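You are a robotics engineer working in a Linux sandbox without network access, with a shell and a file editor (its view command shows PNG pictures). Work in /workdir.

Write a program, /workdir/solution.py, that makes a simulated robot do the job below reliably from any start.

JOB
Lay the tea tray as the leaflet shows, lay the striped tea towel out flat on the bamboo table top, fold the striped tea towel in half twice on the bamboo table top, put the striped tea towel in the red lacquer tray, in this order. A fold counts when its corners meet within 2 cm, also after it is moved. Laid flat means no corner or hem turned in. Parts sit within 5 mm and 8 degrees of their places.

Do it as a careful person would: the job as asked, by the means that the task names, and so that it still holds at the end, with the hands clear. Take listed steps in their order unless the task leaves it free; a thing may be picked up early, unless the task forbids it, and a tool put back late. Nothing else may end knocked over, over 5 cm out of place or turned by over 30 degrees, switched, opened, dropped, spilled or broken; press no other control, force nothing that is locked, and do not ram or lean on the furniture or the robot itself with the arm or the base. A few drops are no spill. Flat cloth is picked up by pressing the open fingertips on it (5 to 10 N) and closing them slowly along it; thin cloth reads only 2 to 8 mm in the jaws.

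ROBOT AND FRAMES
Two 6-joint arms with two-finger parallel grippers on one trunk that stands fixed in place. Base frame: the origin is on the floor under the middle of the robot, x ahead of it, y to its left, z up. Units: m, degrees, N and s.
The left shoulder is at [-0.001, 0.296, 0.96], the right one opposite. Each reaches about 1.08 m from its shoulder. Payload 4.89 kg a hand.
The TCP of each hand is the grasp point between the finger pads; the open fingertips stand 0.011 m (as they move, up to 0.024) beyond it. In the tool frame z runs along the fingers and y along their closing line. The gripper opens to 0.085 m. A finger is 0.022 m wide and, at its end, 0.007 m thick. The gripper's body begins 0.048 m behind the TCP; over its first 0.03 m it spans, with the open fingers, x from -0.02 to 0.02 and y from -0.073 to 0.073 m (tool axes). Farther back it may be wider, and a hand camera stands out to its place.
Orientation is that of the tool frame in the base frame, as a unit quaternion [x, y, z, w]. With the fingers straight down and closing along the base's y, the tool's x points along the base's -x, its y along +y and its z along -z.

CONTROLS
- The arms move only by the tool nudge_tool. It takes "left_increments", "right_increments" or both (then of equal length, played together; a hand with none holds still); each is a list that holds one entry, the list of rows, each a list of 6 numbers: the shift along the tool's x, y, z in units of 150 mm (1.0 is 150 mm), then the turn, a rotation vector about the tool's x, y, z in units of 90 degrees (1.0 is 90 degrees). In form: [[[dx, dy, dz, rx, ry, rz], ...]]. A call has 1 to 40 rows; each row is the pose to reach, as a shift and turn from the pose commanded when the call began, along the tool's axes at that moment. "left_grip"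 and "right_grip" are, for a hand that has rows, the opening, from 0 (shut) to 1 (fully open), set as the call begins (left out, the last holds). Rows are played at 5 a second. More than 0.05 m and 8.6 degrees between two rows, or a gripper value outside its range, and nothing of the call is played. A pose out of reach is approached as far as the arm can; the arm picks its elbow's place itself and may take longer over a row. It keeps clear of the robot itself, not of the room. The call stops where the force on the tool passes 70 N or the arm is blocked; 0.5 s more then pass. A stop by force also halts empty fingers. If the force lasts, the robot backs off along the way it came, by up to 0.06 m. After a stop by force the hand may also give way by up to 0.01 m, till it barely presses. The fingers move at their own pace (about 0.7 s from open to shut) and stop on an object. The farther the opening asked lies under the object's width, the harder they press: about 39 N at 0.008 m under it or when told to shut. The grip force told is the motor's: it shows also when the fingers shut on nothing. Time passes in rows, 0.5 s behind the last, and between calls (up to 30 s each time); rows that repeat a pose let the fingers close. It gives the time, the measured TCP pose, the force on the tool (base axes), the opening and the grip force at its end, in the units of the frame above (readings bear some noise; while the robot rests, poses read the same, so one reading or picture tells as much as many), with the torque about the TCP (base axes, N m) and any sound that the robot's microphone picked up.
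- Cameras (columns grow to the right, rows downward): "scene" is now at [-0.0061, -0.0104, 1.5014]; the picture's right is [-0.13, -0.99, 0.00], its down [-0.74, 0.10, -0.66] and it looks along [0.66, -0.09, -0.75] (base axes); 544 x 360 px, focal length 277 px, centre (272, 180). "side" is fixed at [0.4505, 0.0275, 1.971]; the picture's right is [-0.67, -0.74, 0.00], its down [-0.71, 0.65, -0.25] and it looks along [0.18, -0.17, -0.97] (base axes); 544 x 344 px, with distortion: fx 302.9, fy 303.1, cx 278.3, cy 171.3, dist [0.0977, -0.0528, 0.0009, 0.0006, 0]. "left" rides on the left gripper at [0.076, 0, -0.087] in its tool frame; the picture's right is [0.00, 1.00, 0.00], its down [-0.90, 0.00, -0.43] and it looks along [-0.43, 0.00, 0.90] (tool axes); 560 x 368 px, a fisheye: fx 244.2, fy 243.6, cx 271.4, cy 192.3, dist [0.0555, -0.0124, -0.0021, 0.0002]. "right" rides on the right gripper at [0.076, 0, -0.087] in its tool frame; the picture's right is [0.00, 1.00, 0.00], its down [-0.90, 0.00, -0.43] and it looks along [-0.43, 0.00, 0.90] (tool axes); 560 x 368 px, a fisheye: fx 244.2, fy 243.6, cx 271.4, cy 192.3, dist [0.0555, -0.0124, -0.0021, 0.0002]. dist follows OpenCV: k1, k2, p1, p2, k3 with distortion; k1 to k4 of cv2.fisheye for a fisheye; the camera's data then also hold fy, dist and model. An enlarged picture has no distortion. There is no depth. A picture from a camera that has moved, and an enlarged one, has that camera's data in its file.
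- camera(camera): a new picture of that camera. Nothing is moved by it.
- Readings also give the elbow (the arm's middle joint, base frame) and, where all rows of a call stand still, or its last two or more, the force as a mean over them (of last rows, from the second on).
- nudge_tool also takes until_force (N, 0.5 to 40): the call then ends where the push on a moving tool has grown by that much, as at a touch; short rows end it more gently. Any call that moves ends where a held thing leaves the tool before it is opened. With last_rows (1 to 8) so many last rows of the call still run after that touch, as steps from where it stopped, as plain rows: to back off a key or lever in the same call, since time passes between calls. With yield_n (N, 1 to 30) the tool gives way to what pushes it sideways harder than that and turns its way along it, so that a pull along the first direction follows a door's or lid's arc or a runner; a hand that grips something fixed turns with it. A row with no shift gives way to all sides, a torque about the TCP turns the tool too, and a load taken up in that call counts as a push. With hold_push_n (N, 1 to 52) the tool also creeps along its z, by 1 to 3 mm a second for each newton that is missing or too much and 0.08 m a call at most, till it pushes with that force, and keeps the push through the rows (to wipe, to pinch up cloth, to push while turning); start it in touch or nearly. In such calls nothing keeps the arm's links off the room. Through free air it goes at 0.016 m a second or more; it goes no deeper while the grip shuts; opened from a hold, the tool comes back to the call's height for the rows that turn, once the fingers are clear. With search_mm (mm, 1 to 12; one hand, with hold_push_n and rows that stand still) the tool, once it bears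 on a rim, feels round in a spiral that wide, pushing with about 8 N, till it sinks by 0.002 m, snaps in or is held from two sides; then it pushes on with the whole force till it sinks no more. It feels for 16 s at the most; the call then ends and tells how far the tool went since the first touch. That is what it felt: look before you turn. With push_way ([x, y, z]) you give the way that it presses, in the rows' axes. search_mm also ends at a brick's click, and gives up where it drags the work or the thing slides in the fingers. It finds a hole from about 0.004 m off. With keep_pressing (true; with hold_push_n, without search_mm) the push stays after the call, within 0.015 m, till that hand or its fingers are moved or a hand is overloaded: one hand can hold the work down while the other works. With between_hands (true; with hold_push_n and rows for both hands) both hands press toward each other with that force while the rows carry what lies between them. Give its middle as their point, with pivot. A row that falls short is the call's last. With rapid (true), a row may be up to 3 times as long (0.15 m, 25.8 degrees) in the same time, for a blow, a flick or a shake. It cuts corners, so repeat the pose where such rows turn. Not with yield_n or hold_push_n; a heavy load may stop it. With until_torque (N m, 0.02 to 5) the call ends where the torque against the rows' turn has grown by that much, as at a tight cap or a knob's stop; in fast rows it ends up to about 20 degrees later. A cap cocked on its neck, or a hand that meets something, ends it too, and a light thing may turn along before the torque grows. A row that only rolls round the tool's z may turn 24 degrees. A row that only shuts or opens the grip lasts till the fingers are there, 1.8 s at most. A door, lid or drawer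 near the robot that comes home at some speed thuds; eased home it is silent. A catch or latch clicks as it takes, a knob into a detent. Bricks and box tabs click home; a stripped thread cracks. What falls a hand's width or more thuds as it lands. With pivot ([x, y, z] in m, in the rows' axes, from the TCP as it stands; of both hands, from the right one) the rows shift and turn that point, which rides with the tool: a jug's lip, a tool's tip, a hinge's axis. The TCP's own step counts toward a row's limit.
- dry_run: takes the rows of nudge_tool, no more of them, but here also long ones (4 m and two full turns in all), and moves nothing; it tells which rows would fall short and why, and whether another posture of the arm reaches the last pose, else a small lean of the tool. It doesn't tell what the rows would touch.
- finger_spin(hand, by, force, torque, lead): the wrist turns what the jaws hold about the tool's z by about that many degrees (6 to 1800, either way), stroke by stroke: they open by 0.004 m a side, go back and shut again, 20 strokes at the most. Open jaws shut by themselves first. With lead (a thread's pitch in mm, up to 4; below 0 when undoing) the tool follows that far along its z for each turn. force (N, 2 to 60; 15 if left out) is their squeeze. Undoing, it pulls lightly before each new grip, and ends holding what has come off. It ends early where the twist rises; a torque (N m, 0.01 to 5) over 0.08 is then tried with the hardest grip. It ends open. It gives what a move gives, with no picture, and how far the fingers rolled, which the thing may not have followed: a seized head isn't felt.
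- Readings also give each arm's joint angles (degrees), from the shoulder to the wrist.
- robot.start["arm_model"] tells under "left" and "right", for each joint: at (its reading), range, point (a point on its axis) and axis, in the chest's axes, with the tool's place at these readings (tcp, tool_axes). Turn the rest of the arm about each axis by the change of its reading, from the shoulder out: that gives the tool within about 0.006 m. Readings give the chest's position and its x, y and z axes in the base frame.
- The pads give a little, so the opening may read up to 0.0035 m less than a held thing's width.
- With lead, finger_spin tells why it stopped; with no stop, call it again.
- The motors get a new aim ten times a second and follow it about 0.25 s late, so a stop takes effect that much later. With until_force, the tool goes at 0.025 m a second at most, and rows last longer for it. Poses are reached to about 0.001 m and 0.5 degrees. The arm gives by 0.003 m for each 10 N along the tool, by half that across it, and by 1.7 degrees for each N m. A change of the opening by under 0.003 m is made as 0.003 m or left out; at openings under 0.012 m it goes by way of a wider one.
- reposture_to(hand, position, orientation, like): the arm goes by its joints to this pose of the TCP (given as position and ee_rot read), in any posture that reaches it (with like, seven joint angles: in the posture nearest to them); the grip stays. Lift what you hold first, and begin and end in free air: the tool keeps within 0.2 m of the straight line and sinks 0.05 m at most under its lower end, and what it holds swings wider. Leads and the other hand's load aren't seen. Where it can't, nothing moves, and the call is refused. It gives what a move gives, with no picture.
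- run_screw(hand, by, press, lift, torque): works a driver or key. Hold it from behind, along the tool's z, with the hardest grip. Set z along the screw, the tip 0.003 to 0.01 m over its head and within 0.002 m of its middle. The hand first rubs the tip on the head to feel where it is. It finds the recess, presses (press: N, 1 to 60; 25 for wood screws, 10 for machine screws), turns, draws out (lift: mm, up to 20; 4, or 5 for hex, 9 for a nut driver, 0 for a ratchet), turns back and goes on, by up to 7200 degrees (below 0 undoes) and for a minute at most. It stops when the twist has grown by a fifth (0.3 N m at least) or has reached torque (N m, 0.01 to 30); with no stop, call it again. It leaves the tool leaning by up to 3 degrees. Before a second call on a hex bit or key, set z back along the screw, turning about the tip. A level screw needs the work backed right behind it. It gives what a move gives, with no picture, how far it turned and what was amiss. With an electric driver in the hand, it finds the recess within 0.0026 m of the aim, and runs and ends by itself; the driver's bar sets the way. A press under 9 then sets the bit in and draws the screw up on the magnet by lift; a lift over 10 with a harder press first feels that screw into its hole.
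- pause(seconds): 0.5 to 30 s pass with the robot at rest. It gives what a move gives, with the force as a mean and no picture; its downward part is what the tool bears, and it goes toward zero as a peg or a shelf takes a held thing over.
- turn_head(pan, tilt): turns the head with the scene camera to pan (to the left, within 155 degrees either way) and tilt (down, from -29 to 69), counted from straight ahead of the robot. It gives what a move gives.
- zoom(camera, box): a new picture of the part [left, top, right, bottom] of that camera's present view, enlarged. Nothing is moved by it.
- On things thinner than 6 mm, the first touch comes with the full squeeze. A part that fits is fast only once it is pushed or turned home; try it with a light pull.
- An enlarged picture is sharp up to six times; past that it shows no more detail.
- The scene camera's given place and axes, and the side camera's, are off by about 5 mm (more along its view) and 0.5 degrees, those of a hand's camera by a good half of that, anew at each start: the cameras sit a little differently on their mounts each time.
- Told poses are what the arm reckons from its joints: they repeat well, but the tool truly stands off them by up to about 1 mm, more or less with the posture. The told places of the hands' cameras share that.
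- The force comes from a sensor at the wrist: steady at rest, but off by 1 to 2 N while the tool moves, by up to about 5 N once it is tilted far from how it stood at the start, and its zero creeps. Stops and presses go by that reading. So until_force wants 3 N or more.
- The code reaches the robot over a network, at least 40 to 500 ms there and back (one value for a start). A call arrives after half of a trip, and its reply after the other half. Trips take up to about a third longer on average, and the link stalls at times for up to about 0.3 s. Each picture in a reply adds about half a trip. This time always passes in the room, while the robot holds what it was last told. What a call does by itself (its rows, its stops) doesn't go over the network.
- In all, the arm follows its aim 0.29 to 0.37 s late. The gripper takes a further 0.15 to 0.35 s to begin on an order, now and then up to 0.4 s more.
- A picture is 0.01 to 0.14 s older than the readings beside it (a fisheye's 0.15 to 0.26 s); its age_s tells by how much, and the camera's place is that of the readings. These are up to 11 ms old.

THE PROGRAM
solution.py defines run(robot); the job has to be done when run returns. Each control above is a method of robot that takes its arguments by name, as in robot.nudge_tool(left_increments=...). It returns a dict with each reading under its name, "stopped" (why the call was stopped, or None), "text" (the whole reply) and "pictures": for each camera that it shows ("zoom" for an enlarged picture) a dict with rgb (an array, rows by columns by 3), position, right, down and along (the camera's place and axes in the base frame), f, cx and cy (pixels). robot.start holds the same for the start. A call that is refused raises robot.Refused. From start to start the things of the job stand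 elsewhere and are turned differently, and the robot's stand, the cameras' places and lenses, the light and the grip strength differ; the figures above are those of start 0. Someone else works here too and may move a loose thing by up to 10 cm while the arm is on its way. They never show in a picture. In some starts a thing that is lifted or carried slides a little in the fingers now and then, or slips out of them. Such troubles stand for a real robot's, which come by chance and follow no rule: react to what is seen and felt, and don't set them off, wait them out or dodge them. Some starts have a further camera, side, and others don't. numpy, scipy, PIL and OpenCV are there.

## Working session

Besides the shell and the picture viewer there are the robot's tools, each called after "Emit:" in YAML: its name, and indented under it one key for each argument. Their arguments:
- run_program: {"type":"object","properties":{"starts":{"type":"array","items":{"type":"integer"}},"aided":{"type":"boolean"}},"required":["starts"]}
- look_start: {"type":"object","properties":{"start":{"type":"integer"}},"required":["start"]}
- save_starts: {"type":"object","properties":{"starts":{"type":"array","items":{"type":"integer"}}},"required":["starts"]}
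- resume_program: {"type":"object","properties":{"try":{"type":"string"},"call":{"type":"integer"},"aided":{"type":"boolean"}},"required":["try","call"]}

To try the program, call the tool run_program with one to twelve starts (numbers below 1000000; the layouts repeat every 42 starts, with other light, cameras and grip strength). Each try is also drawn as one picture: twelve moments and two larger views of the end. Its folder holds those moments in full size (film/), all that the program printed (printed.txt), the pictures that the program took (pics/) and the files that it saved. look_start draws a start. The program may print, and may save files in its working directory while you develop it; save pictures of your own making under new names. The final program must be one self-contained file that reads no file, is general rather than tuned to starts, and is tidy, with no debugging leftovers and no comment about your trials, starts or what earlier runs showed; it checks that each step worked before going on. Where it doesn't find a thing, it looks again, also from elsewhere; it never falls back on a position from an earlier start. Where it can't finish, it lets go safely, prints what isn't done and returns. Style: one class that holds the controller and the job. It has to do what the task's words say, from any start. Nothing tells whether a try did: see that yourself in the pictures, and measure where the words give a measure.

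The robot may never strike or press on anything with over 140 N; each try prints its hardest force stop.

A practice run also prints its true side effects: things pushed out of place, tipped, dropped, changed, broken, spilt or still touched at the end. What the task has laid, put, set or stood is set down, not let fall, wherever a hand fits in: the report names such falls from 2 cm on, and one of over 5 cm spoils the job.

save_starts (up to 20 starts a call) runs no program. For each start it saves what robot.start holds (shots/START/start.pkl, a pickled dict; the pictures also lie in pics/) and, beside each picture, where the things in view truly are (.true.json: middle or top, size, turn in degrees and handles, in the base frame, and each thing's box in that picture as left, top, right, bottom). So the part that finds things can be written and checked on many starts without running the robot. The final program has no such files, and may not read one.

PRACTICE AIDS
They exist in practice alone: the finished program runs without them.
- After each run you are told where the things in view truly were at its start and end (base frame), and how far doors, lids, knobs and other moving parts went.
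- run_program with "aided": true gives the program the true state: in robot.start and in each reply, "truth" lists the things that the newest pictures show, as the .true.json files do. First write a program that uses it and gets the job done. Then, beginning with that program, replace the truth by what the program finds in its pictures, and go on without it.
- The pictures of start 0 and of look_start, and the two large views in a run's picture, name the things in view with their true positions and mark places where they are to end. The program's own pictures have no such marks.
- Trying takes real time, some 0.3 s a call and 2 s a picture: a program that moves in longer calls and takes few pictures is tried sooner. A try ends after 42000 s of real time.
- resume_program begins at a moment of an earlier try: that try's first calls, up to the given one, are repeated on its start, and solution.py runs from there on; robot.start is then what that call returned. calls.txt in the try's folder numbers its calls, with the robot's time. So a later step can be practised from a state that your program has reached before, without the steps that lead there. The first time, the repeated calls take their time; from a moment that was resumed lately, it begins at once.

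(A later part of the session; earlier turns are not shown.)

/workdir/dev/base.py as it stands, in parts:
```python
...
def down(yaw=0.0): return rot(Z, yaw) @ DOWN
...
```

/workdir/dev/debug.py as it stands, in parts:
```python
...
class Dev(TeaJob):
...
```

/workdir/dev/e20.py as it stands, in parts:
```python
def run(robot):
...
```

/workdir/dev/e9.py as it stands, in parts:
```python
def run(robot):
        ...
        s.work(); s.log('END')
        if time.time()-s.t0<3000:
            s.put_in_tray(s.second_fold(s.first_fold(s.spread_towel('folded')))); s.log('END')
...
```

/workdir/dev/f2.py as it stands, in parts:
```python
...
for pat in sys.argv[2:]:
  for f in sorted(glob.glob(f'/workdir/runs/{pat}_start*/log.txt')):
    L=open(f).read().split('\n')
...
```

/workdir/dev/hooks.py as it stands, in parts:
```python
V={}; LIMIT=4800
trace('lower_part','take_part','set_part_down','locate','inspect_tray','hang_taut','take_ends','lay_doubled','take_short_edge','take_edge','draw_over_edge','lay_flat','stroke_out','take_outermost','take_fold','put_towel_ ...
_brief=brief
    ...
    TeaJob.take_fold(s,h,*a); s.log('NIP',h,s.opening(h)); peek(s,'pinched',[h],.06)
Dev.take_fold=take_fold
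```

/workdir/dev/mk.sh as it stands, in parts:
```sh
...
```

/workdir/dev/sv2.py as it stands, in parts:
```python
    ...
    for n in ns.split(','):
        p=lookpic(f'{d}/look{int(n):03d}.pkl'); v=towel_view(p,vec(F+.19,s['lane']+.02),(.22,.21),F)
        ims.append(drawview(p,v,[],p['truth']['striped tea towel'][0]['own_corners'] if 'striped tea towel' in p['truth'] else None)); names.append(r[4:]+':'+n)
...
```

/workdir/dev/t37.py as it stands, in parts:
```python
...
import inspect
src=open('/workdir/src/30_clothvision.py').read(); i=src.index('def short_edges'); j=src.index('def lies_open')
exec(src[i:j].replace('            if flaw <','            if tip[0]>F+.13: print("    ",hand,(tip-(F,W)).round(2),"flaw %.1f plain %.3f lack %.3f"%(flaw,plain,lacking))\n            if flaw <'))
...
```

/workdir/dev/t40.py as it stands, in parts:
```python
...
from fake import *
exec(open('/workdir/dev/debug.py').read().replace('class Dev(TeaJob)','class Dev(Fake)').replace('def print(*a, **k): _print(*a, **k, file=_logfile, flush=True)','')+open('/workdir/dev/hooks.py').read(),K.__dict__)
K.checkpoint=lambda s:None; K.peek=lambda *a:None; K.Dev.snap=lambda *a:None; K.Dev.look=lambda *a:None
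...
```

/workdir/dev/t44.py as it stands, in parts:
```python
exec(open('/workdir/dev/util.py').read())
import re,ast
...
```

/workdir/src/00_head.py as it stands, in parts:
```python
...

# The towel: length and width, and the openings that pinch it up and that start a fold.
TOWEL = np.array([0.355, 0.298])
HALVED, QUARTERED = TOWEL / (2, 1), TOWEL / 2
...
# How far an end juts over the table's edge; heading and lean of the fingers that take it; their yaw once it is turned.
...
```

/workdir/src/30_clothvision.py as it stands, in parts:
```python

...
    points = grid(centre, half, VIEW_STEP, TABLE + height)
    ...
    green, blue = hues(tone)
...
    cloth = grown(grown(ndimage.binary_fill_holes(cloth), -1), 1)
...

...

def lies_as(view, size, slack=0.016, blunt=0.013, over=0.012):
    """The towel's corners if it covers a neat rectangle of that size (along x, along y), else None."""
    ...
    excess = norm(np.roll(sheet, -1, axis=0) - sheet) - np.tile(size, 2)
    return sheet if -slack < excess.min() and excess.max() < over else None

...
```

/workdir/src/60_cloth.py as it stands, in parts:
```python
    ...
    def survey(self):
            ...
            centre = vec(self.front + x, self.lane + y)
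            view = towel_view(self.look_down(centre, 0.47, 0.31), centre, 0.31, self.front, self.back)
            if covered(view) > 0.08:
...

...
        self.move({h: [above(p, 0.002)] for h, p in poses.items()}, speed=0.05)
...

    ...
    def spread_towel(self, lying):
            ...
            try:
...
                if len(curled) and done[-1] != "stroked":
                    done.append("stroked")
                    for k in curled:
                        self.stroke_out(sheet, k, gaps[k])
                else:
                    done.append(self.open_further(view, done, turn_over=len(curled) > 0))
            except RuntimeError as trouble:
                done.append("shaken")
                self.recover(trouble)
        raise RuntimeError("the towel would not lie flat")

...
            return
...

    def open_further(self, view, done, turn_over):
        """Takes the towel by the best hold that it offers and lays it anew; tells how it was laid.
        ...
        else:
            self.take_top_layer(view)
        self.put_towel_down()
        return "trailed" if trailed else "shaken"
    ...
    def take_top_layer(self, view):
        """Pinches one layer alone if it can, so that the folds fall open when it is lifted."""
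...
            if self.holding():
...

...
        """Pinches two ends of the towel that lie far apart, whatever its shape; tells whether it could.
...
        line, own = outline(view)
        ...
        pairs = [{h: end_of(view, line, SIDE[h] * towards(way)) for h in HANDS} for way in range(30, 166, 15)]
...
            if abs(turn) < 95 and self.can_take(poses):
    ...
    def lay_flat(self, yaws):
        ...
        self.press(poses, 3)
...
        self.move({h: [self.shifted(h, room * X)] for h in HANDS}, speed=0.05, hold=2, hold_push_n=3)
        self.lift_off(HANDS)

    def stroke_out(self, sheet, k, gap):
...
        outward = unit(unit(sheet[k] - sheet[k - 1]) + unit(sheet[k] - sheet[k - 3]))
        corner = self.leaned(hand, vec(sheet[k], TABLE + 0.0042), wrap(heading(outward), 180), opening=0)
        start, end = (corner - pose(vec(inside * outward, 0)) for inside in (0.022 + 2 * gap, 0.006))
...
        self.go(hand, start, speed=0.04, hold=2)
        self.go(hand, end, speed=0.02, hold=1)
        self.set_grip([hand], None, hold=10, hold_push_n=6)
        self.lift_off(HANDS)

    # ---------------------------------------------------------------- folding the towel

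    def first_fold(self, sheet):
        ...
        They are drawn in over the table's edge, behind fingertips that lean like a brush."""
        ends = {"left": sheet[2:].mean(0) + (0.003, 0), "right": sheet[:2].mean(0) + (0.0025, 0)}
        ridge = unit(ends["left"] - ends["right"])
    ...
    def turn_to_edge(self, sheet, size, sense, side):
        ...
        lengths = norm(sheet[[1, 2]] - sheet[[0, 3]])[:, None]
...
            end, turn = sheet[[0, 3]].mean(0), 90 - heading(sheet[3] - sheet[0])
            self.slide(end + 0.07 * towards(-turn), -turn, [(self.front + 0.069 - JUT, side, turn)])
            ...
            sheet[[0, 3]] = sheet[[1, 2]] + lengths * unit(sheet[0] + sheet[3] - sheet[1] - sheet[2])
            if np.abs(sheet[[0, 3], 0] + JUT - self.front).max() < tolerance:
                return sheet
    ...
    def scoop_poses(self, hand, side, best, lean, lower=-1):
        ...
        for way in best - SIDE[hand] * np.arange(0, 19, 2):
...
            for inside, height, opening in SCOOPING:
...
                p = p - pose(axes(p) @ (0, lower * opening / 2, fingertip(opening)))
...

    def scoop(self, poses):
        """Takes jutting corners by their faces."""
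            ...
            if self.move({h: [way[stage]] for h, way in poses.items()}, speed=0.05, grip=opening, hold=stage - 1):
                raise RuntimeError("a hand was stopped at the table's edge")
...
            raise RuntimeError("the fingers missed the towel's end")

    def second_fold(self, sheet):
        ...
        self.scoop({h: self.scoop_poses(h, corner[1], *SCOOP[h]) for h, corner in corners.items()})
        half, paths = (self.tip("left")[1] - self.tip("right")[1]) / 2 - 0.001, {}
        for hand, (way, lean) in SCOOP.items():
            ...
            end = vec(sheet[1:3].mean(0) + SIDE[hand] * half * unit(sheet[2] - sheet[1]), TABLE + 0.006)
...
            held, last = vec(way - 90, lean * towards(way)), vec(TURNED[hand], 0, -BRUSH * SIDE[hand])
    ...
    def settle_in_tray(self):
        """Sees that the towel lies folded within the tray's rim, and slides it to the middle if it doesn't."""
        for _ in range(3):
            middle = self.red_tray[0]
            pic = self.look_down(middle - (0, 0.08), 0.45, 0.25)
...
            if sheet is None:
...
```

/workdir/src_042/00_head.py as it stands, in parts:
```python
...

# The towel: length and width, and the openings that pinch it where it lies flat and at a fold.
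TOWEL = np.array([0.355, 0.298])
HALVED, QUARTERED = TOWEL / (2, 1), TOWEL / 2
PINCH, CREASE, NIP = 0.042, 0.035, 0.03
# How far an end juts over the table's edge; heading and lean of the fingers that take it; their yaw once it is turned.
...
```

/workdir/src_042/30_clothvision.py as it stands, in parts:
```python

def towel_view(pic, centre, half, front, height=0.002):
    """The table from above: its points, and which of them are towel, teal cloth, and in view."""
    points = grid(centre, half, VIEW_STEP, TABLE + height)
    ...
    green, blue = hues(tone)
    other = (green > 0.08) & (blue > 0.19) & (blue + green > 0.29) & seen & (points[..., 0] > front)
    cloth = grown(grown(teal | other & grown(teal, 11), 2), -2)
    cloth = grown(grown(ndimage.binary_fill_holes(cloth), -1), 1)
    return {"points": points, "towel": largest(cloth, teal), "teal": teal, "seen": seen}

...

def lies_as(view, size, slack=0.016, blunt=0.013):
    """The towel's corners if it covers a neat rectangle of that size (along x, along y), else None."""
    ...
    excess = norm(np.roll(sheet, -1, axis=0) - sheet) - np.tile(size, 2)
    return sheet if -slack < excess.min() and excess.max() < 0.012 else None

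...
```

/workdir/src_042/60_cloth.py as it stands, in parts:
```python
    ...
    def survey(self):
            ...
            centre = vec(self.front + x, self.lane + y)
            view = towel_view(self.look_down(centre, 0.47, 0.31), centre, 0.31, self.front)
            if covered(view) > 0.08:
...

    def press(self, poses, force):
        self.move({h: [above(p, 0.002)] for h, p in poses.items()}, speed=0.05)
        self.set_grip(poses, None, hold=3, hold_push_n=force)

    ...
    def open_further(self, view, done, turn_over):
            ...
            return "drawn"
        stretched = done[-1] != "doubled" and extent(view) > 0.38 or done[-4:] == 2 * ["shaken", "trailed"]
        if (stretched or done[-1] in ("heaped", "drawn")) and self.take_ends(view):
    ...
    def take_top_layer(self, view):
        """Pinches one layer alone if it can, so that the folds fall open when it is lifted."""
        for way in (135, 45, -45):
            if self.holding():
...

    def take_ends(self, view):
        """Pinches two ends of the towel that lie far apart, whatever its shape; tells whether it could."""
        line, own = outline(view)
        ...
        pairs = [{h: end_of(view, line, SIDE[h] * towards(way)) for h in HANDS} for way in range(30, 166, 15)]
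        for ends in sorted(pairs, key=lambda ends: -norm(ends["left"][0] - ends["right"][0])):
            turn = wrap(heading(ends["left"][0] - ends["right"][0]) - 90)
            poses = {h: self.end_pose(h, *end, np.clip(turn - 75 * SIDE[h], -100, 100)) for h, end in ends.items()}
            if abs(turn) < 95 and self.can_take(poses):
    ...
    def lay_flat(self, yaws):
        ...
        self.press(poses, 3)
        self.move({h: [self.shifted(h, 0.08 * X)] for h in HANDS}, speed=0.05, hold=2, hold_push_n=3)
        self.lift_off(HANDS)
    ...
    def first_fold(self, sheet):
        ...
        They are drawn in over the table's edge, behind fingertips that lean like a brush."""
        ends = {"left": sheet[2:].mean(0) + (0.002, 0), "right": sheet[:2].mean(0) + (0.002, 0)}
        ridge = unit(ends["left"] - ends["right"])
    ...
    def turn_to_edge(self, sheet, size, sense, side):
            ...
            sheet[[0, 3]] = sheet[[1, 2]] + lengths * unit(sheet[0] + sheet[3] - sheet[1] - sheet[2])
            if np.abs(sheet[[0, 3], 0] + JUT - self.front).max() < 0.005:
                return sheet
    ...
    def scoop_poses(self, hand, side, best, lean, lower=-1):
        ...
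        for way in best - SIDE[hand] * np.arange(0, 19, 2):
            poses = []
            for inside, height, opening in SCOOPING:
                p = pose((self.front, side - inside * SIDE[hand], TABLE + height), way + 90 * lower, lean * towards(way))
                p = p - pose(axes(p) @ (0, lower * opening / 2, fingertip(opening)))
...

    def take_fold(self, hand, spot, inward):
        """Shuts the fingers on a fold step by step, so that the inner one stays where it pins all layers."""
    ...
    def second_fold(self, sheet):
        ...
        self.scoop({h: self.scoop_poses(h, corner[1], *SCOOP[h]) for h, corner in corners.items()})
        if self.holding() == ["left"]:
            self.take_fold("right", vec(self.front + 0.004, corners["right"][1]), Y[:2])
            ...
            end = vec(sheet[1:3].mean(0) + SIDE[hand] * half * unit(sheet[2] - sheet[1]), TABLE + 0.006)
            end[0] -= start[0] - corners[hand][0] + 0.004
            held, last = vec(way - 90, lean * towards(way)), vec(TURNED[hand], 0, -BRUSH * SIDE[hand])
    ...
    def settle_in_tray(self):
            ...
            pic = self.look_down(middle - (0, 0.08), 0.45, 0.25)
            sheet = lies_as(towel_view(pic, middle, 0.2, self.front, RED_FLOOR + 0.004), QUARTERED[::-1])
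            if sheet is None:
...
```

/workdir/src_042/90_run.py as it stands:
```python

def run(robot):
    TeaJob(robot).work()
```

```bash
cd /workdir/dev && cp -r ../src ../src_042 && cat ed.py && cat > p_tmp.py <<'E'
from ed import *
f='60_cloth.py'
rep('30_clothvision.py','''def towel_view(pic, centre, half, front, height=0.002):
    """The table from above: its points, and which of them are towel, teal cloth, and in view."""''','''def towel_view(pic, centre, half, front, back=np.inf, height=0.002):
    """The table from above: its points, and which of them are towel, teal cloth, paper, and in view.
    What is pale before the table's front or behind the leaflet's foot is no stripe."""''')
rep('30_clothvision.py','''    other = (green > 0.08) & (blue > 0.19) & (blue + green > 0.29) & seen & (points[..., 0] > front)
    cloth = grown(grown(teal | other & grown(teal, 11), 2), -2)
    cloth = grown(grown(ndimage.binary_fill_holes(cloth), -1), 1)
    return {"points": points, "towel": largest(cloth, teal), "teal": teal, "seen": seen}''','''    pale = (green > 0.08) & (blue > 0.19) & (blue + green > 0.29) & seen & (points[..., 0] > front)
    cloth = grown(grown(teal | pale & grown(teal, 11) & (points[..., 0] < back - 0.004), 2), -2)
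    cloth = grown(grown(ndimage.binary_fill_holes(cloth), -1), 1)
    paper = grown(largest(grown(pale & ~cloth, -4), points[..., 0] > back), 4)
    return {"points": points, "towel": largest(cloth, teal), "teal": teal, "paper": paper, "seen": seen}''')
rep(f,"centre, 0.31, self.front)","centre, 0.31, self.front, self.back)")
rep(f,"""    def press(self, poses, force):
        self.move({h: [above(p, 0.002)] for h, p in poses.items()}, speed=0.05)
        self.set_grip(poses, None, hold=3, hold_push_n=force)""","""    def press(self, poses, force, **how):
        self.move({h: [above(p, 0.002)] for h, p in poses.items()}, speed=0.05)
        self.set_grip(poses, None, hold=3, hold_push_n=force, **how)""")
rep(f,"""            try:
                if len(curled) and""","""            try:
                if done[-1] == "doubled":
                    self.put_leaflet_back(view)
                if len(curled) and""")
rep(f,"""    def open_further(self""",'''    def put_leaflet_back(self, view):
        """If the towel has dragged the leaflet into the free strip, pushes its foot back to where it stood."""
        paper = view["points"][view["paper"] & (view["points"][..., 1] > self.lane - 0.13)]
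        if paper[:, 0].min(initial=np.inf) > self.back - 0.025:
            return
        foot = paper[paper[:, 0].argmin()]
        start, end = (self.leaned("right", vec(x, foot[1] - 0.025, TABLE + 0.006), opening=0)
                      for x in (foot[0] - 0.03, self.back - 0.008))
        self.hover({"right": start}, 0)
        self.go("right", start, end, until_force=8)
        self.lift_off(["right"], 0.04 * (Z - X))

    def open_further(self''')
sub(f,"""        stretched = done[-1] != "doubled" and""","""        else:
            self.take_top_layer(view)""","""        if done[-1] == "doubled":
            ends_free = covered(view) > 0.56 and done[-2] != "doubled"
        else:
            ends_free = (done[-1] in ("heaped", "drawn") or done[-4:] == 2 * ["shaken", "trailed"]
                         or extent(view) > (0.38 if done[-1] == "folded" else 0.34))
        if ends_free and self.take_ends(view, slant=(0, 0.15, -0.15)[done.count("doubled") % 3]):
            self.lay_doubled()
            return "doubled"
        trailed = done[-1] in ("doubled", "shaken")
        if trailed:
            self.take_outermost(view, 30, 0.01)
""")
rep(f,"for way in (135, 45, -45):","for way in (135, 45, -45) if covered(view) > 0.4 else (45, 135, -45):")
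rep(f,'''    def take_ends(self, view):
        """Pinches two ends of the towel that lie far apart, whatever its shape; tells whether it could."""''','''    def take_ends(self, view, slant):
        """Pinches two ends of the towel that lie far apart, whatever its shape; tells whether it could.
        The slant favours one diagonal, so that a hem that was caught doubled hangs free the next time."""''')
rep(f,"""        for ends in sorted(pairs, key=lambda ends: -norm(ends["left"][0] - ends["right"][0])):
            turn = wrap(heading(ends["left"][0] - ends["right"][0]) - 90)
            poses = {h: self.end_pose(h, *end, np.clip(turn - 75 * SIDE[h], -100, 100)) for h, end in ends.items()}""","""        spans = np.array([ends["left"][0] - ends["right"][0] for ends in pairs])
        for k in np.argsort(slant * spans[:, 0] - norm(spans), kind="stable"):
            turn = wrap(heading(spans[k]) - 90)
            poses = {h: self.end_pose(h, *pairs[k][h], np.clip(turn - 75 * SIDE[h], -100, 100)) for h in HANDS}""")
rep(f,"""        self.move({h: [self.shifted(h, 0.08 * X)] for h in HANDS}""","""        room = min(0.08, self.back - self.front - 0.318)
        self.move({h: [self.shifted(h, room * X)] for h in HANDS}""")
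sub(f,"    def stroke_out(","    # ---------------------------------------------------------------- folding",'''    def stroke_out(self, sheet, k, gap):
        """Strokes a curled corner outward with the shut fingertips, while the other hand holds the towel down."""
        hand, other = HANDS if k > 1 else HANDS[::-1]
        outward = unit(unit(sheet[k] - sheet[k - 1]) + unit(sheet[k] - sheet[k - 3]))
        corner = self.leaned(hand, vec(sheet[k], TABLE + 0.0042), wrap(heading(outward), 180), opening=0)
        start, end = (corner - pose(vec(inside * outward, 0)) for inside in (0.022 + 2 * gap, 0.006))
        pin = self.leaned(other, vec(sheet[k - 2] + 0.06 * outward, TABLE + 0.001), -60 * SIDE[other], opening=0)
        self.hover({hand: start, other: pin}, 0)
        self.press({other: pin}, 4, keep_pressing=True)
        self.go(hand, start, speed=0.04, hold=2)
        self.go(hand, end, speed=0.02, hold=1)
        self.set_grip([hand], None, hold=10, hold_push_n=6)
        self.lift_off(HANDS)

''')
rep(f,"""sheet[2:].mean(0) + (0.002, 0), "right": sheet[:2].mean(0) + (0.002, 0)}""","""sheet[2:].mean(0) + (0.003, 0), "right": sheet[:2].mean(0) + (0.0025, 0)}""")
rep(f,"""        for _ in range(3):
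            end, turn = sheet[[0, 3]]""","""        for tolerance in (0.005, 0.007, 0.009):
            end, turn = sheet[[0, 3]]""")
rep(f,"JUT - self.front).max() < 0.005:","JUT - self.front).max() < tolerance:")
rep(f,"""            poses = []
            for inside, height, opening in SCOOPING:
                p = pose((self.front, side - inside * SIDE[hand], TABLE + height), way + 90 * lower, lean * towards(way))""","""            # A hand that has to lean over the table keeps its knuckle above it.
            poses, deepest = [], -0.01 if abs(way) > 92 else -np.inf
            for inside, height, opening in SCOOPING:
                spot = vec(self.front, side - inside * SIDE[hand], TABLE + max(height, deepest))
                p = pose(spot, way + 90 * lower, lean * towards(way))""")
sub(f,"    def take_fold(","    def scoop(self","")
rep(f,"""                raise RuntimeError("a hand was stopped at the table's edge")
""","""                raise RuntimeError("a hand was stopped at the table's edge")
        if set(poses) - set(self.holding()):
            raise RuntimeError("the fingers missed the towel's end")
""")
sub(f,"""        if self.holding() == ["left"]:""","        half, paths =","")
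rep(f,"""            end[0] -= start[0] - corners[hand][0] + 0.004""","""            end[:2] += corners[hand][0] - start[0] - 0.003, 0.004""")
rep(f,"""            sheet = lies_as(towel_view(pic, middle, 0.2, self.front, RED_FLOOR + 0.004), QUARTERED[::-1])""","""            view = towel_view(pic, middle, 0.2, self.front, height=RED_FLOOR + 0.004)
            sheet = lies_as(view, QUARTERED[::-1], over=0.007)""")
rep('30_clothvision.py',"blunt=0.013):","blunt=0.013, over=0.012):")
rep('30_clothvision.py',"excess.max() < 0.012 else","excess.max() < over else")
rep('00_head.py',"""the openings that pinch it where it lies flat and at a fold.""","""the openings that pinch it up and that start a fold.""")
rep('00_head.py',"PINCH, CREASE, NIP = 0.042, 0.035, 0.03","PINCH, CREASE = 0.042, 0.035")
E
python3 p_tmp.py && python3 - <<'E'
s=open('hooks.py').read()
s=s.replace("'take_fold',","'put_leaflet_back',")
a=s.index('def take_fold'); b=s.index('def run(')
s=s[:a]+s[b:]
open('hooks.py','w').write(s)
E
grep -n "NIP" ../src/*.py; cat t32.py; cat t40.py
```

```text
def sub(f,a,b,new):
    f='/workdir/src/'+f; s=open(f).read(); i=s.index(a); j=s.index(b,i) if b else len(s); open(f,'w').write(s[:i]+new+s[j:])
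def rep(f,a,b):
    f='/workdir/src/'+f; s=open(f).read(); assert s.count(a)==1,(a,s.count(a)); open(f,'w').write(s.replace(a,b))
from fake import *
import fake as K
def two(a):
    s=fake(*a); F=s.front; s.trail=[]; c=rect(vec(F+.198,s.lane),TOWEL); out=None
    look=lambda:s.look_down(vec(F+.2,s.lane+.03),.47,.31); s.survey=look
    nxt=iter([rect(vec(F+.16,s.lane),HALVED),rect(vec(F+.17,s.lane+.04),HALVED[::-1]),rect(vec(F+.126,s.lane+.04),HALVED[::-1]),rect(vec(F+.2,s.lane+.04),TOWEL[::-1]/2),rect(s.red_tray[0]-.235*towards(a[3]+90),TOWEL/2,a[3])])
    s.folded=lambda *a,**k:(look(),next(nxt))[1]; look()
    K.towel_view=K.lies_as=lambda *a:s.red_tray[0][None]
    if F<.35:
        s.holding=lambda:["left"] if s.at("right")[5]>40 and s.tip("right")[2]<.75 else TeaJob.holding(s)
    try: s.put_in_tray(s.second_fold(s.first_fold(c)))
    except RuntimeError as e: out=traceback.format_exc()[-400:]
    return a,out,s.notes,s.gaps,[s.scoop_poses(h,s.lane+.04+.089*SIDE[h])[0][3]+90 for h in HANDS]
if __name__=='__main__':
    import multiprocessing as mp
    for r in mp.Pool(2).imap(two,[(.335,-.585,(.15,.765),0),(.535,-.69,(.25,.77),-19),(.335,-.69,(.23,.76),-24),(.535,-.585,(.15,.79),-5),(.38,-.585,(.31,.77),18),(.38,-.64,(.17,.76),2),(.485,-.64,(.3,.76),-3)]): print(str(r).replace('np.float64','').replace('.0,',',').replace('.0]',']'))
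# run the real policy (with dev hooks) offline on saved surveys to catch crashes
import sys,os; os.chdir('/tmp'); sys.path.insert(0,'/workdir/dev')
import fake as K
from fake import *
exec(open('/workdir/dev/debug.py').read().replace('class Dev(TeaJob)','class Dev(Fake)').replace('def print(*a, **k): _print(*a, **k, file=_logfile, flush=True)','')+open('/workdir/dev/hooks.py').read(),K.__dict__)
K.checkpoint=lambda s:None; K.peek=lambda *a:None; K.Dev.snap=lambda *a:None; K.Dev.look=lambda *a:None
d='/workdir/runs/033_start'+sys.argv[1]; st=pickle.load(open(sorted(glob.glob(d+'/state*.pkl'))[0],'rb'))
s=K.S=K.Dev(types.SimpleNamespace(start=pickle.load(open(f'/workdir/shots/{sys.argv[1]}/start.pkl','rb')))); s.__dict__.update(st); s.notes=set(); s.gaps={}; s.fix=s.fixtures()
P=looks(d.split('/')[-1]); sv=iter([p for p in P if p['tag'] in('survey','put_in_tray')]); rt=[p for p in P if p['tag']=='find_red_tray'][0]
s.look=lambda *a: rt if s.tag=='find_red_tray' else next(sv)
try: s.put_towel_away()
except StopIteration: passTraceback (most recent call last):
  File "<stdin>", line 3, in <module>
ValueError: substring not found
```

```bash
cd /workdir/dev && sed -i "s/'take_fold',/'put_leaflet_back',/" hooks.py && grep -n "take_fold" hooks.py e9.py e20.py; python3 - <<'E'
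for f in ('hooks.py','e9.py'):
    s=open(f).read()
    if 'def take_fold' in s:
        a=s.index('def take_fold'); b=s.index('Dev.take_fold=take_fold\n')+len('Dev.take_fold=take_fold\n')
        open(f,'w').write(s[:a]+s[b:])
E
cat > t32.py <<'E'
from fake import *
import fake as K
def two(a):
    s=fake(*a); F=s.front; c=rect(vec(F+.198,s.lane),TOWEL); out=None
    look=lambda:s.look_down(vec(F+.2,s.lane+.03),.47,.31); s.survey=look
    nxt=iter([rect(vec(F+.12,s.lane),HALVED),rect(vec(F+.17,s.lane+.04),HALVED[::-1]),rect(vec(F+.128,s.lane+.04),HALVED[::-1]),rect(vec(F+.2,s.lane+.04),QUARTERED[::-1]),rect(vec(F+.17,s.lane),QUARTERED),rect(vec(F+.068,s.lane),QUARTERED)])
    s.folded=lambda *a,**k:(look(),next(nxt))[1]; look()
    last=iter([rect(s.red_tray[0]-(.03,.03),QUARTERED[::-1],a[3]),rect(s.red_tray[0],QUARTERED[::-1],a[3])])
    K.towel_view=lambda *a,**k:1; K.lies_as=lambda *a,**k:next(last)
    ends=[]; so=s.slip_off
    s.slip_off=lambda h,by:(ends.append(s.at('left')[3:].round().tolist()),so(h,by))
    try:
        for k in range(4): s.stroke_out(c,k,.012); look()
        s.put_in_tray(s.second_fold(s.first_fold(c)))
    except RuntimeError as e: out=traceback.format_exc()[-400:]
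    return a,out,s.notes,s.gaps,ends[-1:]
if __name__=='__main__':
    import multiprocessing as mp
    for r in mp.Pool(2).imap(two,[(.335,-.585,(.15,.765),0),(.535,-.69,(.3,.76),-19),(.335,-.69,(.23,.76),-24),(.535,-.585,(.15,.79),-5),(.38,-.585,(.31,.8),18),(.38,-.64,(.14,.75),2),(.485,-.64,(.3,.76),-3),(.535,-.635,(.3,.8),18)]): print(str(r).replace('np.float64','').replace('.0,',',').replace('.0]',']'))
E
python3 t32.py
```

```text
hooks.py:34:def take_fold(s,h,*a):
hooks.py:35:    TeaJob.take_fold(s,h,*a); s.log('NIP',h,s.opening(h)); peek(s,'pinched',[h],.06)
hooks.py:36:Dev.take_fold=take_fold
((0.335, -0.585, (0.15, 0.765), 0), None, set(), {('room', 'right', 'second_fold', 'scoop'): (0.004), ('room', 'left', 'second_fold', 'scoop'): (0.006), ('room', 'left', 'put_in_tray', 'settle_in_tray'): (0.014)}, [[-41, -23, -26]])
((0.535, -0.69, (0.3, 0.76), -19), None, set(), {('room', 'right', 'second_fold', 'scoop'): (0.001), ('room', 'left', 'second_fold', 'scoop'): (0.006), ('room', 'left', 'put_in_tray', 'carry'): (0.0), ('room', 'left', 'put_in_tray', 'slip_off'): (0.0), ('room', 'left', 'put_in_tray', 'settle_in_tray'): (0.007)}, [[-63, -8, -24]])
((0.335, -0.69, (0.23, 0.76), -24), None, set(), {('room', 'right', 'second_fold', 'scoop'): (0.004), ('room', 'left', 'second_fold', 'scoop'): (0.006), ('room', 'left', 'second_fold', 'move'): (0.012), ('room', 'left', 'put_in_tray', 'carry'): (0.005), ('room', 'left', 'put_in_tray', 'slip_off'): (0.002), ('room', 'left', 'put_in_tray', 'settle_in_tray'): (0.014)}, [[-64, -31, -15]])
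((0.535, -0.585, (0.15, 0.79), -5), None, set(), {('room', 'right', 'second_fold', 'scoop'): (0.001), ('room', 'left', 'second_fold', 'scoop'): (0.006), ('room', 'left', 'put_in_tray', 'settle_in_tray'): (0.014)}, [[-45, -25, -25]])
((0.38, -0.585, (0.31, 0.8), 18), None, set(), {('room', 'right', 'second_fold', 'scoop'): (0.001), ('room', 'left', 'second_fold', 'scoop'): (0.006), ('room', 'left', 'put_in_tray', 'carry'): (0.0), ('room', 'left', 'put_in_tray', 'slip_off'): (0.001), ('room', 'left', 'put_in_tray', 'settle_in_tray'): (0.014)}, [[-36, -21, -28]])
((0.38, -0.64, (0.14, 0.75), 2), None, set(), {('room', 'right', 'second_fold', 'scoop'): (0.001), ('room', 'left', 'second_fold', 'scoop'): (0.006), ('room', 'left', 'put_in_tray', 'settle_in_tray'): (0.014)}, [[-39, -22, -27]])
((0.485, -0.64, (0.3, 0.76), -3), None, set(), {('room', 'right', 'second_fold', 'scoop'): (0.001), ('room', 'left', 'second_fold', 'scoop'): (0.006), ('room', 'left', 'put_in_tray', 'carry'): (0.0), ('room', 'left', 'put_in_tray', 'slip_off'): (0.0), ('room', 'left', 'put_in_tray', 'settle_in_tray'): (0.0)}, [[-52, -23, -23]])
((0.535, -0.635, (0.3, 0.8), 18), None, set(), {('room', 'right', 'second_fold', 'scoop'): (0.001), ('room', 'left', 'second_fold', 'scoop'): (0.006), ('room', 'left', 'put_in_tray', 'settle_in_tray'): (0.014)}, [[-36, -20, -28]])
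```

```bash
cd /workdir/dev && cat > t46.py <<'E'
exec(open('/workdir/dev/util.py').read())
import re
for d in sorted(glob.glob('/workdir/runs/0[23][35]_start*')):
    ss=sorted(glob.glob(d+'/state*.pkl'))
    if not ss or '023' in d: continue
    s=pickle.load(open(ss[0],'rb')); F=s['front']; out=[]
    for n in re.findall(r'lay_doubled \[\] -> None\n(?:.*\n)*?\[(\d+)\|.*SHEET',open(d+'/log.txt').read())[:2]:
        v=towel_view(lookpic(f'{d}/look{int(n):03d}.pkl'),vec(F+.2,s['lane']+.03),.31,F,s['back'])
        paper = v["points"][v["paper"] & (v["points"][..., 1] > s['lane'] - 0.13)]
        out.append(round(1000*(paper[:,0].min(initial=9)-s['back'])))
    print(d.split('/')[-1].replace('start',''),out,end='; ')
E
python3 t46.py; python3 t40.py 29; python3 t40.py 2; tail -5 /tmp/log.txt | cut -c1-200
```

```text
025_0 [38, 38]; 025_1 [1, 1]; 025_13 [11, 11]; 025_17 [18, 18]; 025_21 [-1, -1]; 025_3 [26, 26]; 025_4 [-16, -16]; 025_5 [1, -1]; 025_7 [14, 13]; 025_8 [-8]; 025_9 [20, 20]; 033_10 [21, 19]; 033_11 [-11, -11]; 033_12 [12, 12]; 033_14 [9, 9]; 033_15 [10, 12]; 033_18 [-8, -6]; 033_2 [27, 25]; 033_21 [-1, -1]; 033_24 [23, 23]; 033_29 [-49]; 033_31 [-1, -1]; 033_6 [-8, -8]; 035_0 [38, 38]; 035_10 [19, 17]; 035_13 [11, 11]; 035_17 [18, 18]; 035_19 [17, 17]; 035_21 [-1, -1]; 035_24 [23, 23]; 035_26 [-2, 0]; 035_29 [-91, -64]; 035_3 [26, 26]; 035_5 [0, -1]; 035_8 [-6, -8]; [113|0s|4] find_red_tray [] -> [[0.6702, 0.153], -6.4993]
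[113|0s|4] TOWEL check0 [[310, 592, 1], [289, 465, 1], [346, 359, 1], [441, 510, 21]] 0.26 0.816 [0.0853, 0.085]
[113|0s|4] SHEET False ([117.0, 200.0, 195.0, 176.0], 0.0191, [1.0, 10.0, 4.0, 14.0]) area 0.262
[113|0s|6] pinch {'left': [0.6808, -0.0861, 0.7665, -105.9682, -2.751, -9.6141], 'right': [0.7206, -0.2672, 0.7665, 94.0538, -0.7069, 9.975]}  [0.003, 0.003]
[113|0s|6] take_ends ['view'] -> True
[113|0s|7] hang_taut [[0.6512, -0.1111, 1.0578], 0.4335, {'left': -90, 'right': 90}] -> 0.4285
[113|0s|7] lay_doubled [] -> None
[113|0s|7] TOWEL check0 [[310, 592, 1], [289, 465, 1], [346, 359, 1], [441, 510, 21]] 0.26 0.816 [0.05, 0.085]
[113|0s|7] SHEET False ([297.0, 28.0, 243.0, 435.0], 0.0219, [5.0, 7.0, 2.0, 14.0]) area 0.388
[113|0s|7] put_leaflet_back ['view'] -> None
[113|0s|10] pinch {'right': [0.5833, -0.1349, 0.7649, 46.6768, 0.0, 0.0], 'left': [0.4487, 0.0238, 0.7665, -78.7523, 1.9505, -9.8079]}  [0.003, 0.003]
[113|0s|10] take_short_edge ['view'] -> {'right': 0.0, 'left': -125.4291}
[113|0s|10] hang_taut [[0.483, -0.1711, 1.11], 0.268, {'right': 0.0, 'left': -125.4291}] -> 0.263
[113|0s|10] draw_over_edge [{'right': 0.0, 'left': -125.4291}] -> None
[113|0s|10] TOWEL check0 [[310, 592, 1], [289, 465, 1], [346, 359, 1], [441, 510, 21]] 0.26 0.816 [0.05, 0.085]
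[113|0s|10] SHEET False ([375.0, 264.0, 259.0, 294.0], 0.0298, [21.0, 9.0, 4.0, 5.0]) area 0.807
[113|0s|12] pinch {'left': [0.5253, -0.0276, 0.7649, -116.1812, -0.0, -0.0], 'right': [0.4189, -0.2665, 0.7649, 75.8829, 0.0, 0.0]}  [0.003, 0.003]
[113|0s|12] take_edge [{'left': [[0.5064, 0.0018], [-0.4412, -0.8974], [0.8974, -0.4412]], 'right': [[0.3855, -0.2766], [0.2439, 0.9698], [0.9698, -0.2439]]}] -> {'left': -90.0, 'right': 90.0}
[113|0s|12] hang_taut [[0.633, -0.1711, 1.1], 0.268, {'left': -90.0, 'right': 90.0}] -> 0.263
[113|0s|13] lay_flat [{'left': -90.0, 'right': 90.0}] -> None
[113|0s|13] TOWEL check0 [[310, 592, 1], [289, 465, 1], [346, 359, 1], [441, 510, 21]] 0.26 0.816 [0.003, 0.085]
[113|0s|13] SHEET True ([359.0, 296.0, 357.0, 297.0], 0.0061, [3.0, 4.0, 0.0, 11.0]) area 1.014
[113|0s|14] stroke_out [[[0.40400001406669617, -0.32359999418258667], [0.7631000280380249, -0.3075000047683716], [0.7523000240325928, -0.011900000274181366], [0.3953000009059906, -0.02669999934732914]], np.int64(3), 0.0109] -> None
[113|0s|14] TOWEL check0 [[310, 592, 1], [289, 465, 1], [346, 359, 1], [441, 510, 21]] 0.26 0.816 [0.003, 0.085]
[113|0s|14] SHEET True ([360.0, 295.0, 357.0, 298.0], 0.0057, [4.0, 4.0, 1.0, 2.0]) area 1.016
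[113|0s|16] pinch {'left': [0.5782, -0.0395, 0.7658, -88.3021, 0.0, -0.0], 'right': [0.5858, -0.2959, 0.7658, 91.6979, -0.0, 0.0]}  [0.003, 0.003]
[113|0s|17] TOWEL check1 [[310, 592, 1], [289, 465, 1], [346, 359, 1], [441, 510, 21]] 0.26 0.816 [0.022, 0.085]
[113|0s|17] SHEET True ([179.0, 298.0, 177.0, 307.0], 0.0022, [6.0, 2.0, 1.0, 4.0]) area 1.031
[113|0s|18] TOWEL check1 [[310, 592, 1], [289, 465, 1], [346, 359, 1], [441, 510, 21]] 0.26 0.816 [0.085, 0.085]
[113|0s|18] SHEET True ([298.0, 178.0, 305.0, 176.0], 0.0019, [1.0, 2.0, 2.0, 5.0]) area 1.020
[113|0s|18] TOWEL check1 [[310, 592, 1], [289, 465, 1], [346, 359, 1], [441, 510, 21]] 0.26 0.816 [0.085, 0.085]
[113|0s|18] SHEET True ([296.0, 178.0, 303.0, 176.0], 0.0167, [5.0, 2.0, 2.0, 4.0]) area 1.011
[113|0s|19] TOWEL check2 [[310, 592, 1], [289, 465, 1], [346, 359, 1], [441, 510, 21]] 0.26 0.816 [0.02, 0.085]
[113|0s|19] SHEET True ([148.0, 181.0, 146.0, 181.0], 0.002, [5.0, 2.0, 5.0, 1.0]) area 1.023
[113|0s|20] TOWEL check2 [[310, 592, 1], [289, 465, 1], [346, 359, 1], [441, 510, 21]] 0.26 0.816 [0.085, 0.085]
[113|0s|20] SHEET True ([177.0, 150.0, 183.0, 149.0], 0.0027, [3.0, 2.0, 1.0, 3.0]) area 1.037
[113|0s|21] TOWEL check2 [[310, 592, 1], [289, 465, 1], [346, 359, 1], [441, 510, 21]] 0.26 0.816 [0.085, 0.085]
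[113|0s|21] SHEET False None area 0.626
Taking the towel anew: the fold came out uneven.
[113|0s|21] put_towel_down [] -> None
[113|0s|21] find_red_tray [] -> [[0.6702, 0.153], -6.4993]
[101|0s|3] find_red_tray [] -> [[0.6407, 0.1994], -12.9465]
[101|0s|3] TOWEL check0 [[333, 577, 1], [305, 460, 2], [345, 339, 1], [401, 511, 20]] 0.22 0.812 [0.0853, 0.085]
[101|0s|3] SHEET False ([157.0, 74.0, 186.0, 287.0], 0.0209, [42.0, 6.0, 8.0, 26.0]) area 0.215
[101|0s|6] pinch {'left': [0.7554, -0.045, 0.7665, -107.4583, -3.0001, -9.5394], 'right': [0.778, -0.2245, 0.7665, 75.864, 2.4422, 9.6972]}  [0.003, 0.003]
[101|0s|6] take_ends ['view'] -> True
[101|0s|6] hang_taut [[0.7032, -0.0682, 1.0578], 0.4335, {'left': -90, 'right': 90}] -> 0.4285
[101|0s|6] lay_doubled [] -> None
[101|0s|7] TOWEL check0 [[333, 577, 1], [305, 460, 2], [345, 339, 1], [401, 511, 20]] 0.22 0.812 [0.05, 0.085]
[101|0s|7] SHEET False ([258.0, 51.0, 216.0, 402.0], 0.0237, [1.0, 15.0, 4.0, 1.0]) area 0.360
[101|0s|7] put_leaflet_back ['view'] -> None
[101|0s|9] pinch {'right': [0.6379, -0.1027, 0.7649, 42.3681, 0.0, 0.0], 'left': [0.4908, 0.0557, 0.7665, -86.1015, 0.6799, -9.9769]}  [0.003, 0.003]
[101|0s|9] take_short_edge ['view'] -> {'right': 0.0, 'left': -128.4696}
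[101|0s|9] hang_taut [[0.535, -0.1282, 1.11], 0.268, {'right': 0.0, 'left': -128.4696}] -> 0.263
[101|0s|9] draw_over_edge [{'right': 0.0, 'left': -128.4696}] -> None
[101|0s|10] TOWEL check0 [[333, 577, 1], [305, 460, 2], [345, 339, 1], [401, 511, 20]] 0.22 0.812 [0.05, 0.085]
[101|0s|10] SHEET False ([275.0, 298.0, 168.0, 216.0], 0.0238, [1.0, 7.0, 7.0, 14.0]) area 0.368
[101|0s|12] pinch {'left': [0.4833, 0.0486, 0.7665, -89.068, 0.1627, -9.9987], 'right': [0.4888, -0.2958, 0.7665, 66.6306, 3.9666, 9.1797]}  [0.003, 0.003]
[101|0s|12] take_ends ['view'] -> True
[101|0s|12] hang_taut [[0.7032, -0.0682, 1.0578], 0.4335, {'left': -90, 'right': 90}] -> 0.4285
[101|0s|12] lay_doubled [] -> None
[101|0s|12] TOWEL check0 [[333, 577, 1], [305, 460, 2], [345, 339, 1], [401, 511, 20]] 0.22 0.812 [0.05, 0.085]
[101|0s|12] SHEET False ([107.0, 357.0, 306.0, 344.0], 0.014, [2.0, 20.0, 12.0, 12.0]) area 0.478
[101|0s|12] put_leaflet_back ['view'] -> None
[101|0s|15] pinch {'right': [0.6689, -0.0779, 0.7649, 52.221, 0.0, 0.0], 'left': [0.4836, 0.0763, 0.7665, 93.7408, -0.6524, 9.9787]}  [0.003, 0.003]
[101|0s|15] take_short_edge ['view'] -> {'right': 0.0, 'left': 41.5198}
[101|0s|15] hang_taut [[0.535, -0.1282, 1.11], 0.268, {'right': 0.0, 'left': 41.5198}] -> 0.263
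[101|0s|15] draw_over_edge [{'right': 0.0, 'left': 41.5198}] -> None
[101|0s|15] TOWEL check0 [[333, 577, 1], [305, 460, 2], [345, 339, 1], [401, 511, 20]] 0.22 0.812 [0.05, 0.085]
[101|0s|15] SHEET True ([359.0, 289.0, 348.0, 293.0], 0.0017, [8.0, 4.0, 1.0, 20.0]) area 0.978
[101|0s|16] stroke_out [[[0.4424000084400177, -0.3046000003814697], [0.8016999959945679, -0.2937999963760376], [0.7928000092506409, -0.004800000227987766], [0.444599986076355, -0.01119999960064888]], np.int64(0), 0.0081] -> None
[101|0s|16] stroke_out [[[0.4424000084400177, -0.3046000003814697], [0.8016999959945679, -0.2937999963760376], [0.7928000092506409, -0.004800000227987766], [0.444599986076355, -0.01119999960064888]], np.int64(3), 0.0199] -> None
[101|0s|17] TOWEL check0 [[333, 577, 1], [305, 460, 2], [345, 339, 1], [401, 511, 20]] 0.22 0.812 [0.003, 0.085]
[101|0s|17] SHEET True ([359.0, 293.0, 356.0, 297.0], 0.0018, [6.0, 3.0, 1.0, 15.0]) area 1.000
[101|0s|19] pinch {'left': [0.4922, 0.0138, 0.7649, -93.864, -0.0, -0.0], 'right': [0.4898, -0.2439, 0.7649, 93.3664, -0.0, 0.0]}  [0.003, 0.003]
[101|0s|19] take_edge [{'left': [[0.4635, 0.0338], [-0.0674, -0.9977], [0.9977, -0.0674]], 'right': [[0.4609, -0.2636], [-0.0587, 0.9983], [0.9983, 0.0587]]}] -> {'left': -90.0, 'right': 90.0}
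[101|0s|19] hang_taut [[0.535, -0.1282, 1.11], 0.268, {'left': -90.0, 'right': 90.0}] -> 0.263
[101|0s|20] draw_over_edge [{'left': -90.0, 'right': 90.0}] -> None
[101|0s|20] TOWEL check0 [[333, 577, 1], [305, 460, 2], [345, 339, 1], [401, 511, 20]] 0.22 0.812 [0.05, 0.085]
[101|0s|20] SHEET True ([357.0, 295.0, 356.0, 298.0], 0.0015, [5.0, 3.0, 1.0, 4.0]) area 1.005
[101|0s|22] pinch {'left': [0.6272, 0.025, 0.7658, -90.0518, -0.0, -0.0], 'right': [0.627, -0.2312, 0.7658, 89.9482, 0.0, 0.0]}  [0.003, 0.003]
[101|0s|23] TOWEL check1 [[333, 577, 1], [305, 460, 2], [345, 339, 1], [401, 511, 20]] 0.22 0.812 [0.022, 0.085]
[101|0s|23] SHEET True ([179.0, 295.0, 177.0, 301.0], 0.002, [7.0, 1.0, 1.0, 3.0]) area 1.017
[101|0s|23] TOWEL check1 [[333, 577, 1], [305, 460, 2], [345, 339, 1], [401, 511, 20]] 0.22 0.812 [0.085, 0.085]
[101|0s|23] SHEET True ([298.0, 175.0, 300.0, 177.0], 0.0017, [1.0, 2.0, 3.0, 6.0]) area 1.008
[101|0s|24] TOWEL check1 [[333, 577, 1], [305, 460, 2], [345, 339, 1], [401, 511, 20]] 0.22 0.812 [0.085, 0.085]
[101|0s|24] SHEET True ([298.0, 176.0, 300.0, 177.0], 0.0103, [5.0, 2.0, 2.0, 7.0]) area 1.006
[101|0s|25] TOWEL check1 [[333, 577, 1], [305, 460, 2], [345, 339, 1], [401, 511, 20]] 0.22 0.812 [0.085, 0.085]
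[101|0s|25] SHEET True ([294.0, 176.0, 293.0, 178.0], 0.0169, [6.0, 2.0, 2.0, 7.0]) area 0.991
[101|0s|26] TOWEL check2 [[333, 577, 1], [305, 460, 2], [345, 339, 1], [401, 511, 20]] 0.22 0.812 [0.02, 0.085]
[101|0s|26] SHEET True ([148.0, 179.0, 148.0, 182.0], 0.0019, [2.0, 4.0, 6.0, 1.0]) area 1.028
[101|0s|27] TOWEL check2 [[333, 577, 1], [305, 460, 2], [345, 339, 1], [401, 511, 20]] 0.22 0.812 [0.085, 0.085]
[101|0s|27] SHEET True ([179.0, 151.0, 182.0, 148.0], 0.0023, [4.0, 6.0, 1.0, 2.0]) area 1.036
[101|0s|27] TOWEL check2 [[333, 577, 1], [305, 460, 2], [345, 339, 1], [401, 511, 20]] 0.22 0.812 [0.085, 0.085]
[101|0s|27] SHEET False None area 0.450
Taking the towel anew: the fold came out uneven.
[101|0s|27] put_towel_down [] -> None
[101|0s|27] find_red_tray [] -> [[0.6407, 0.1994], -12.9465]
```

```bash
cd /workdir && sed -i 's/s.t0<3000/s.t0<2400/' dev/e9.py && sh dev/mk.sh dev/e9.py
```

```text
(no output)
```

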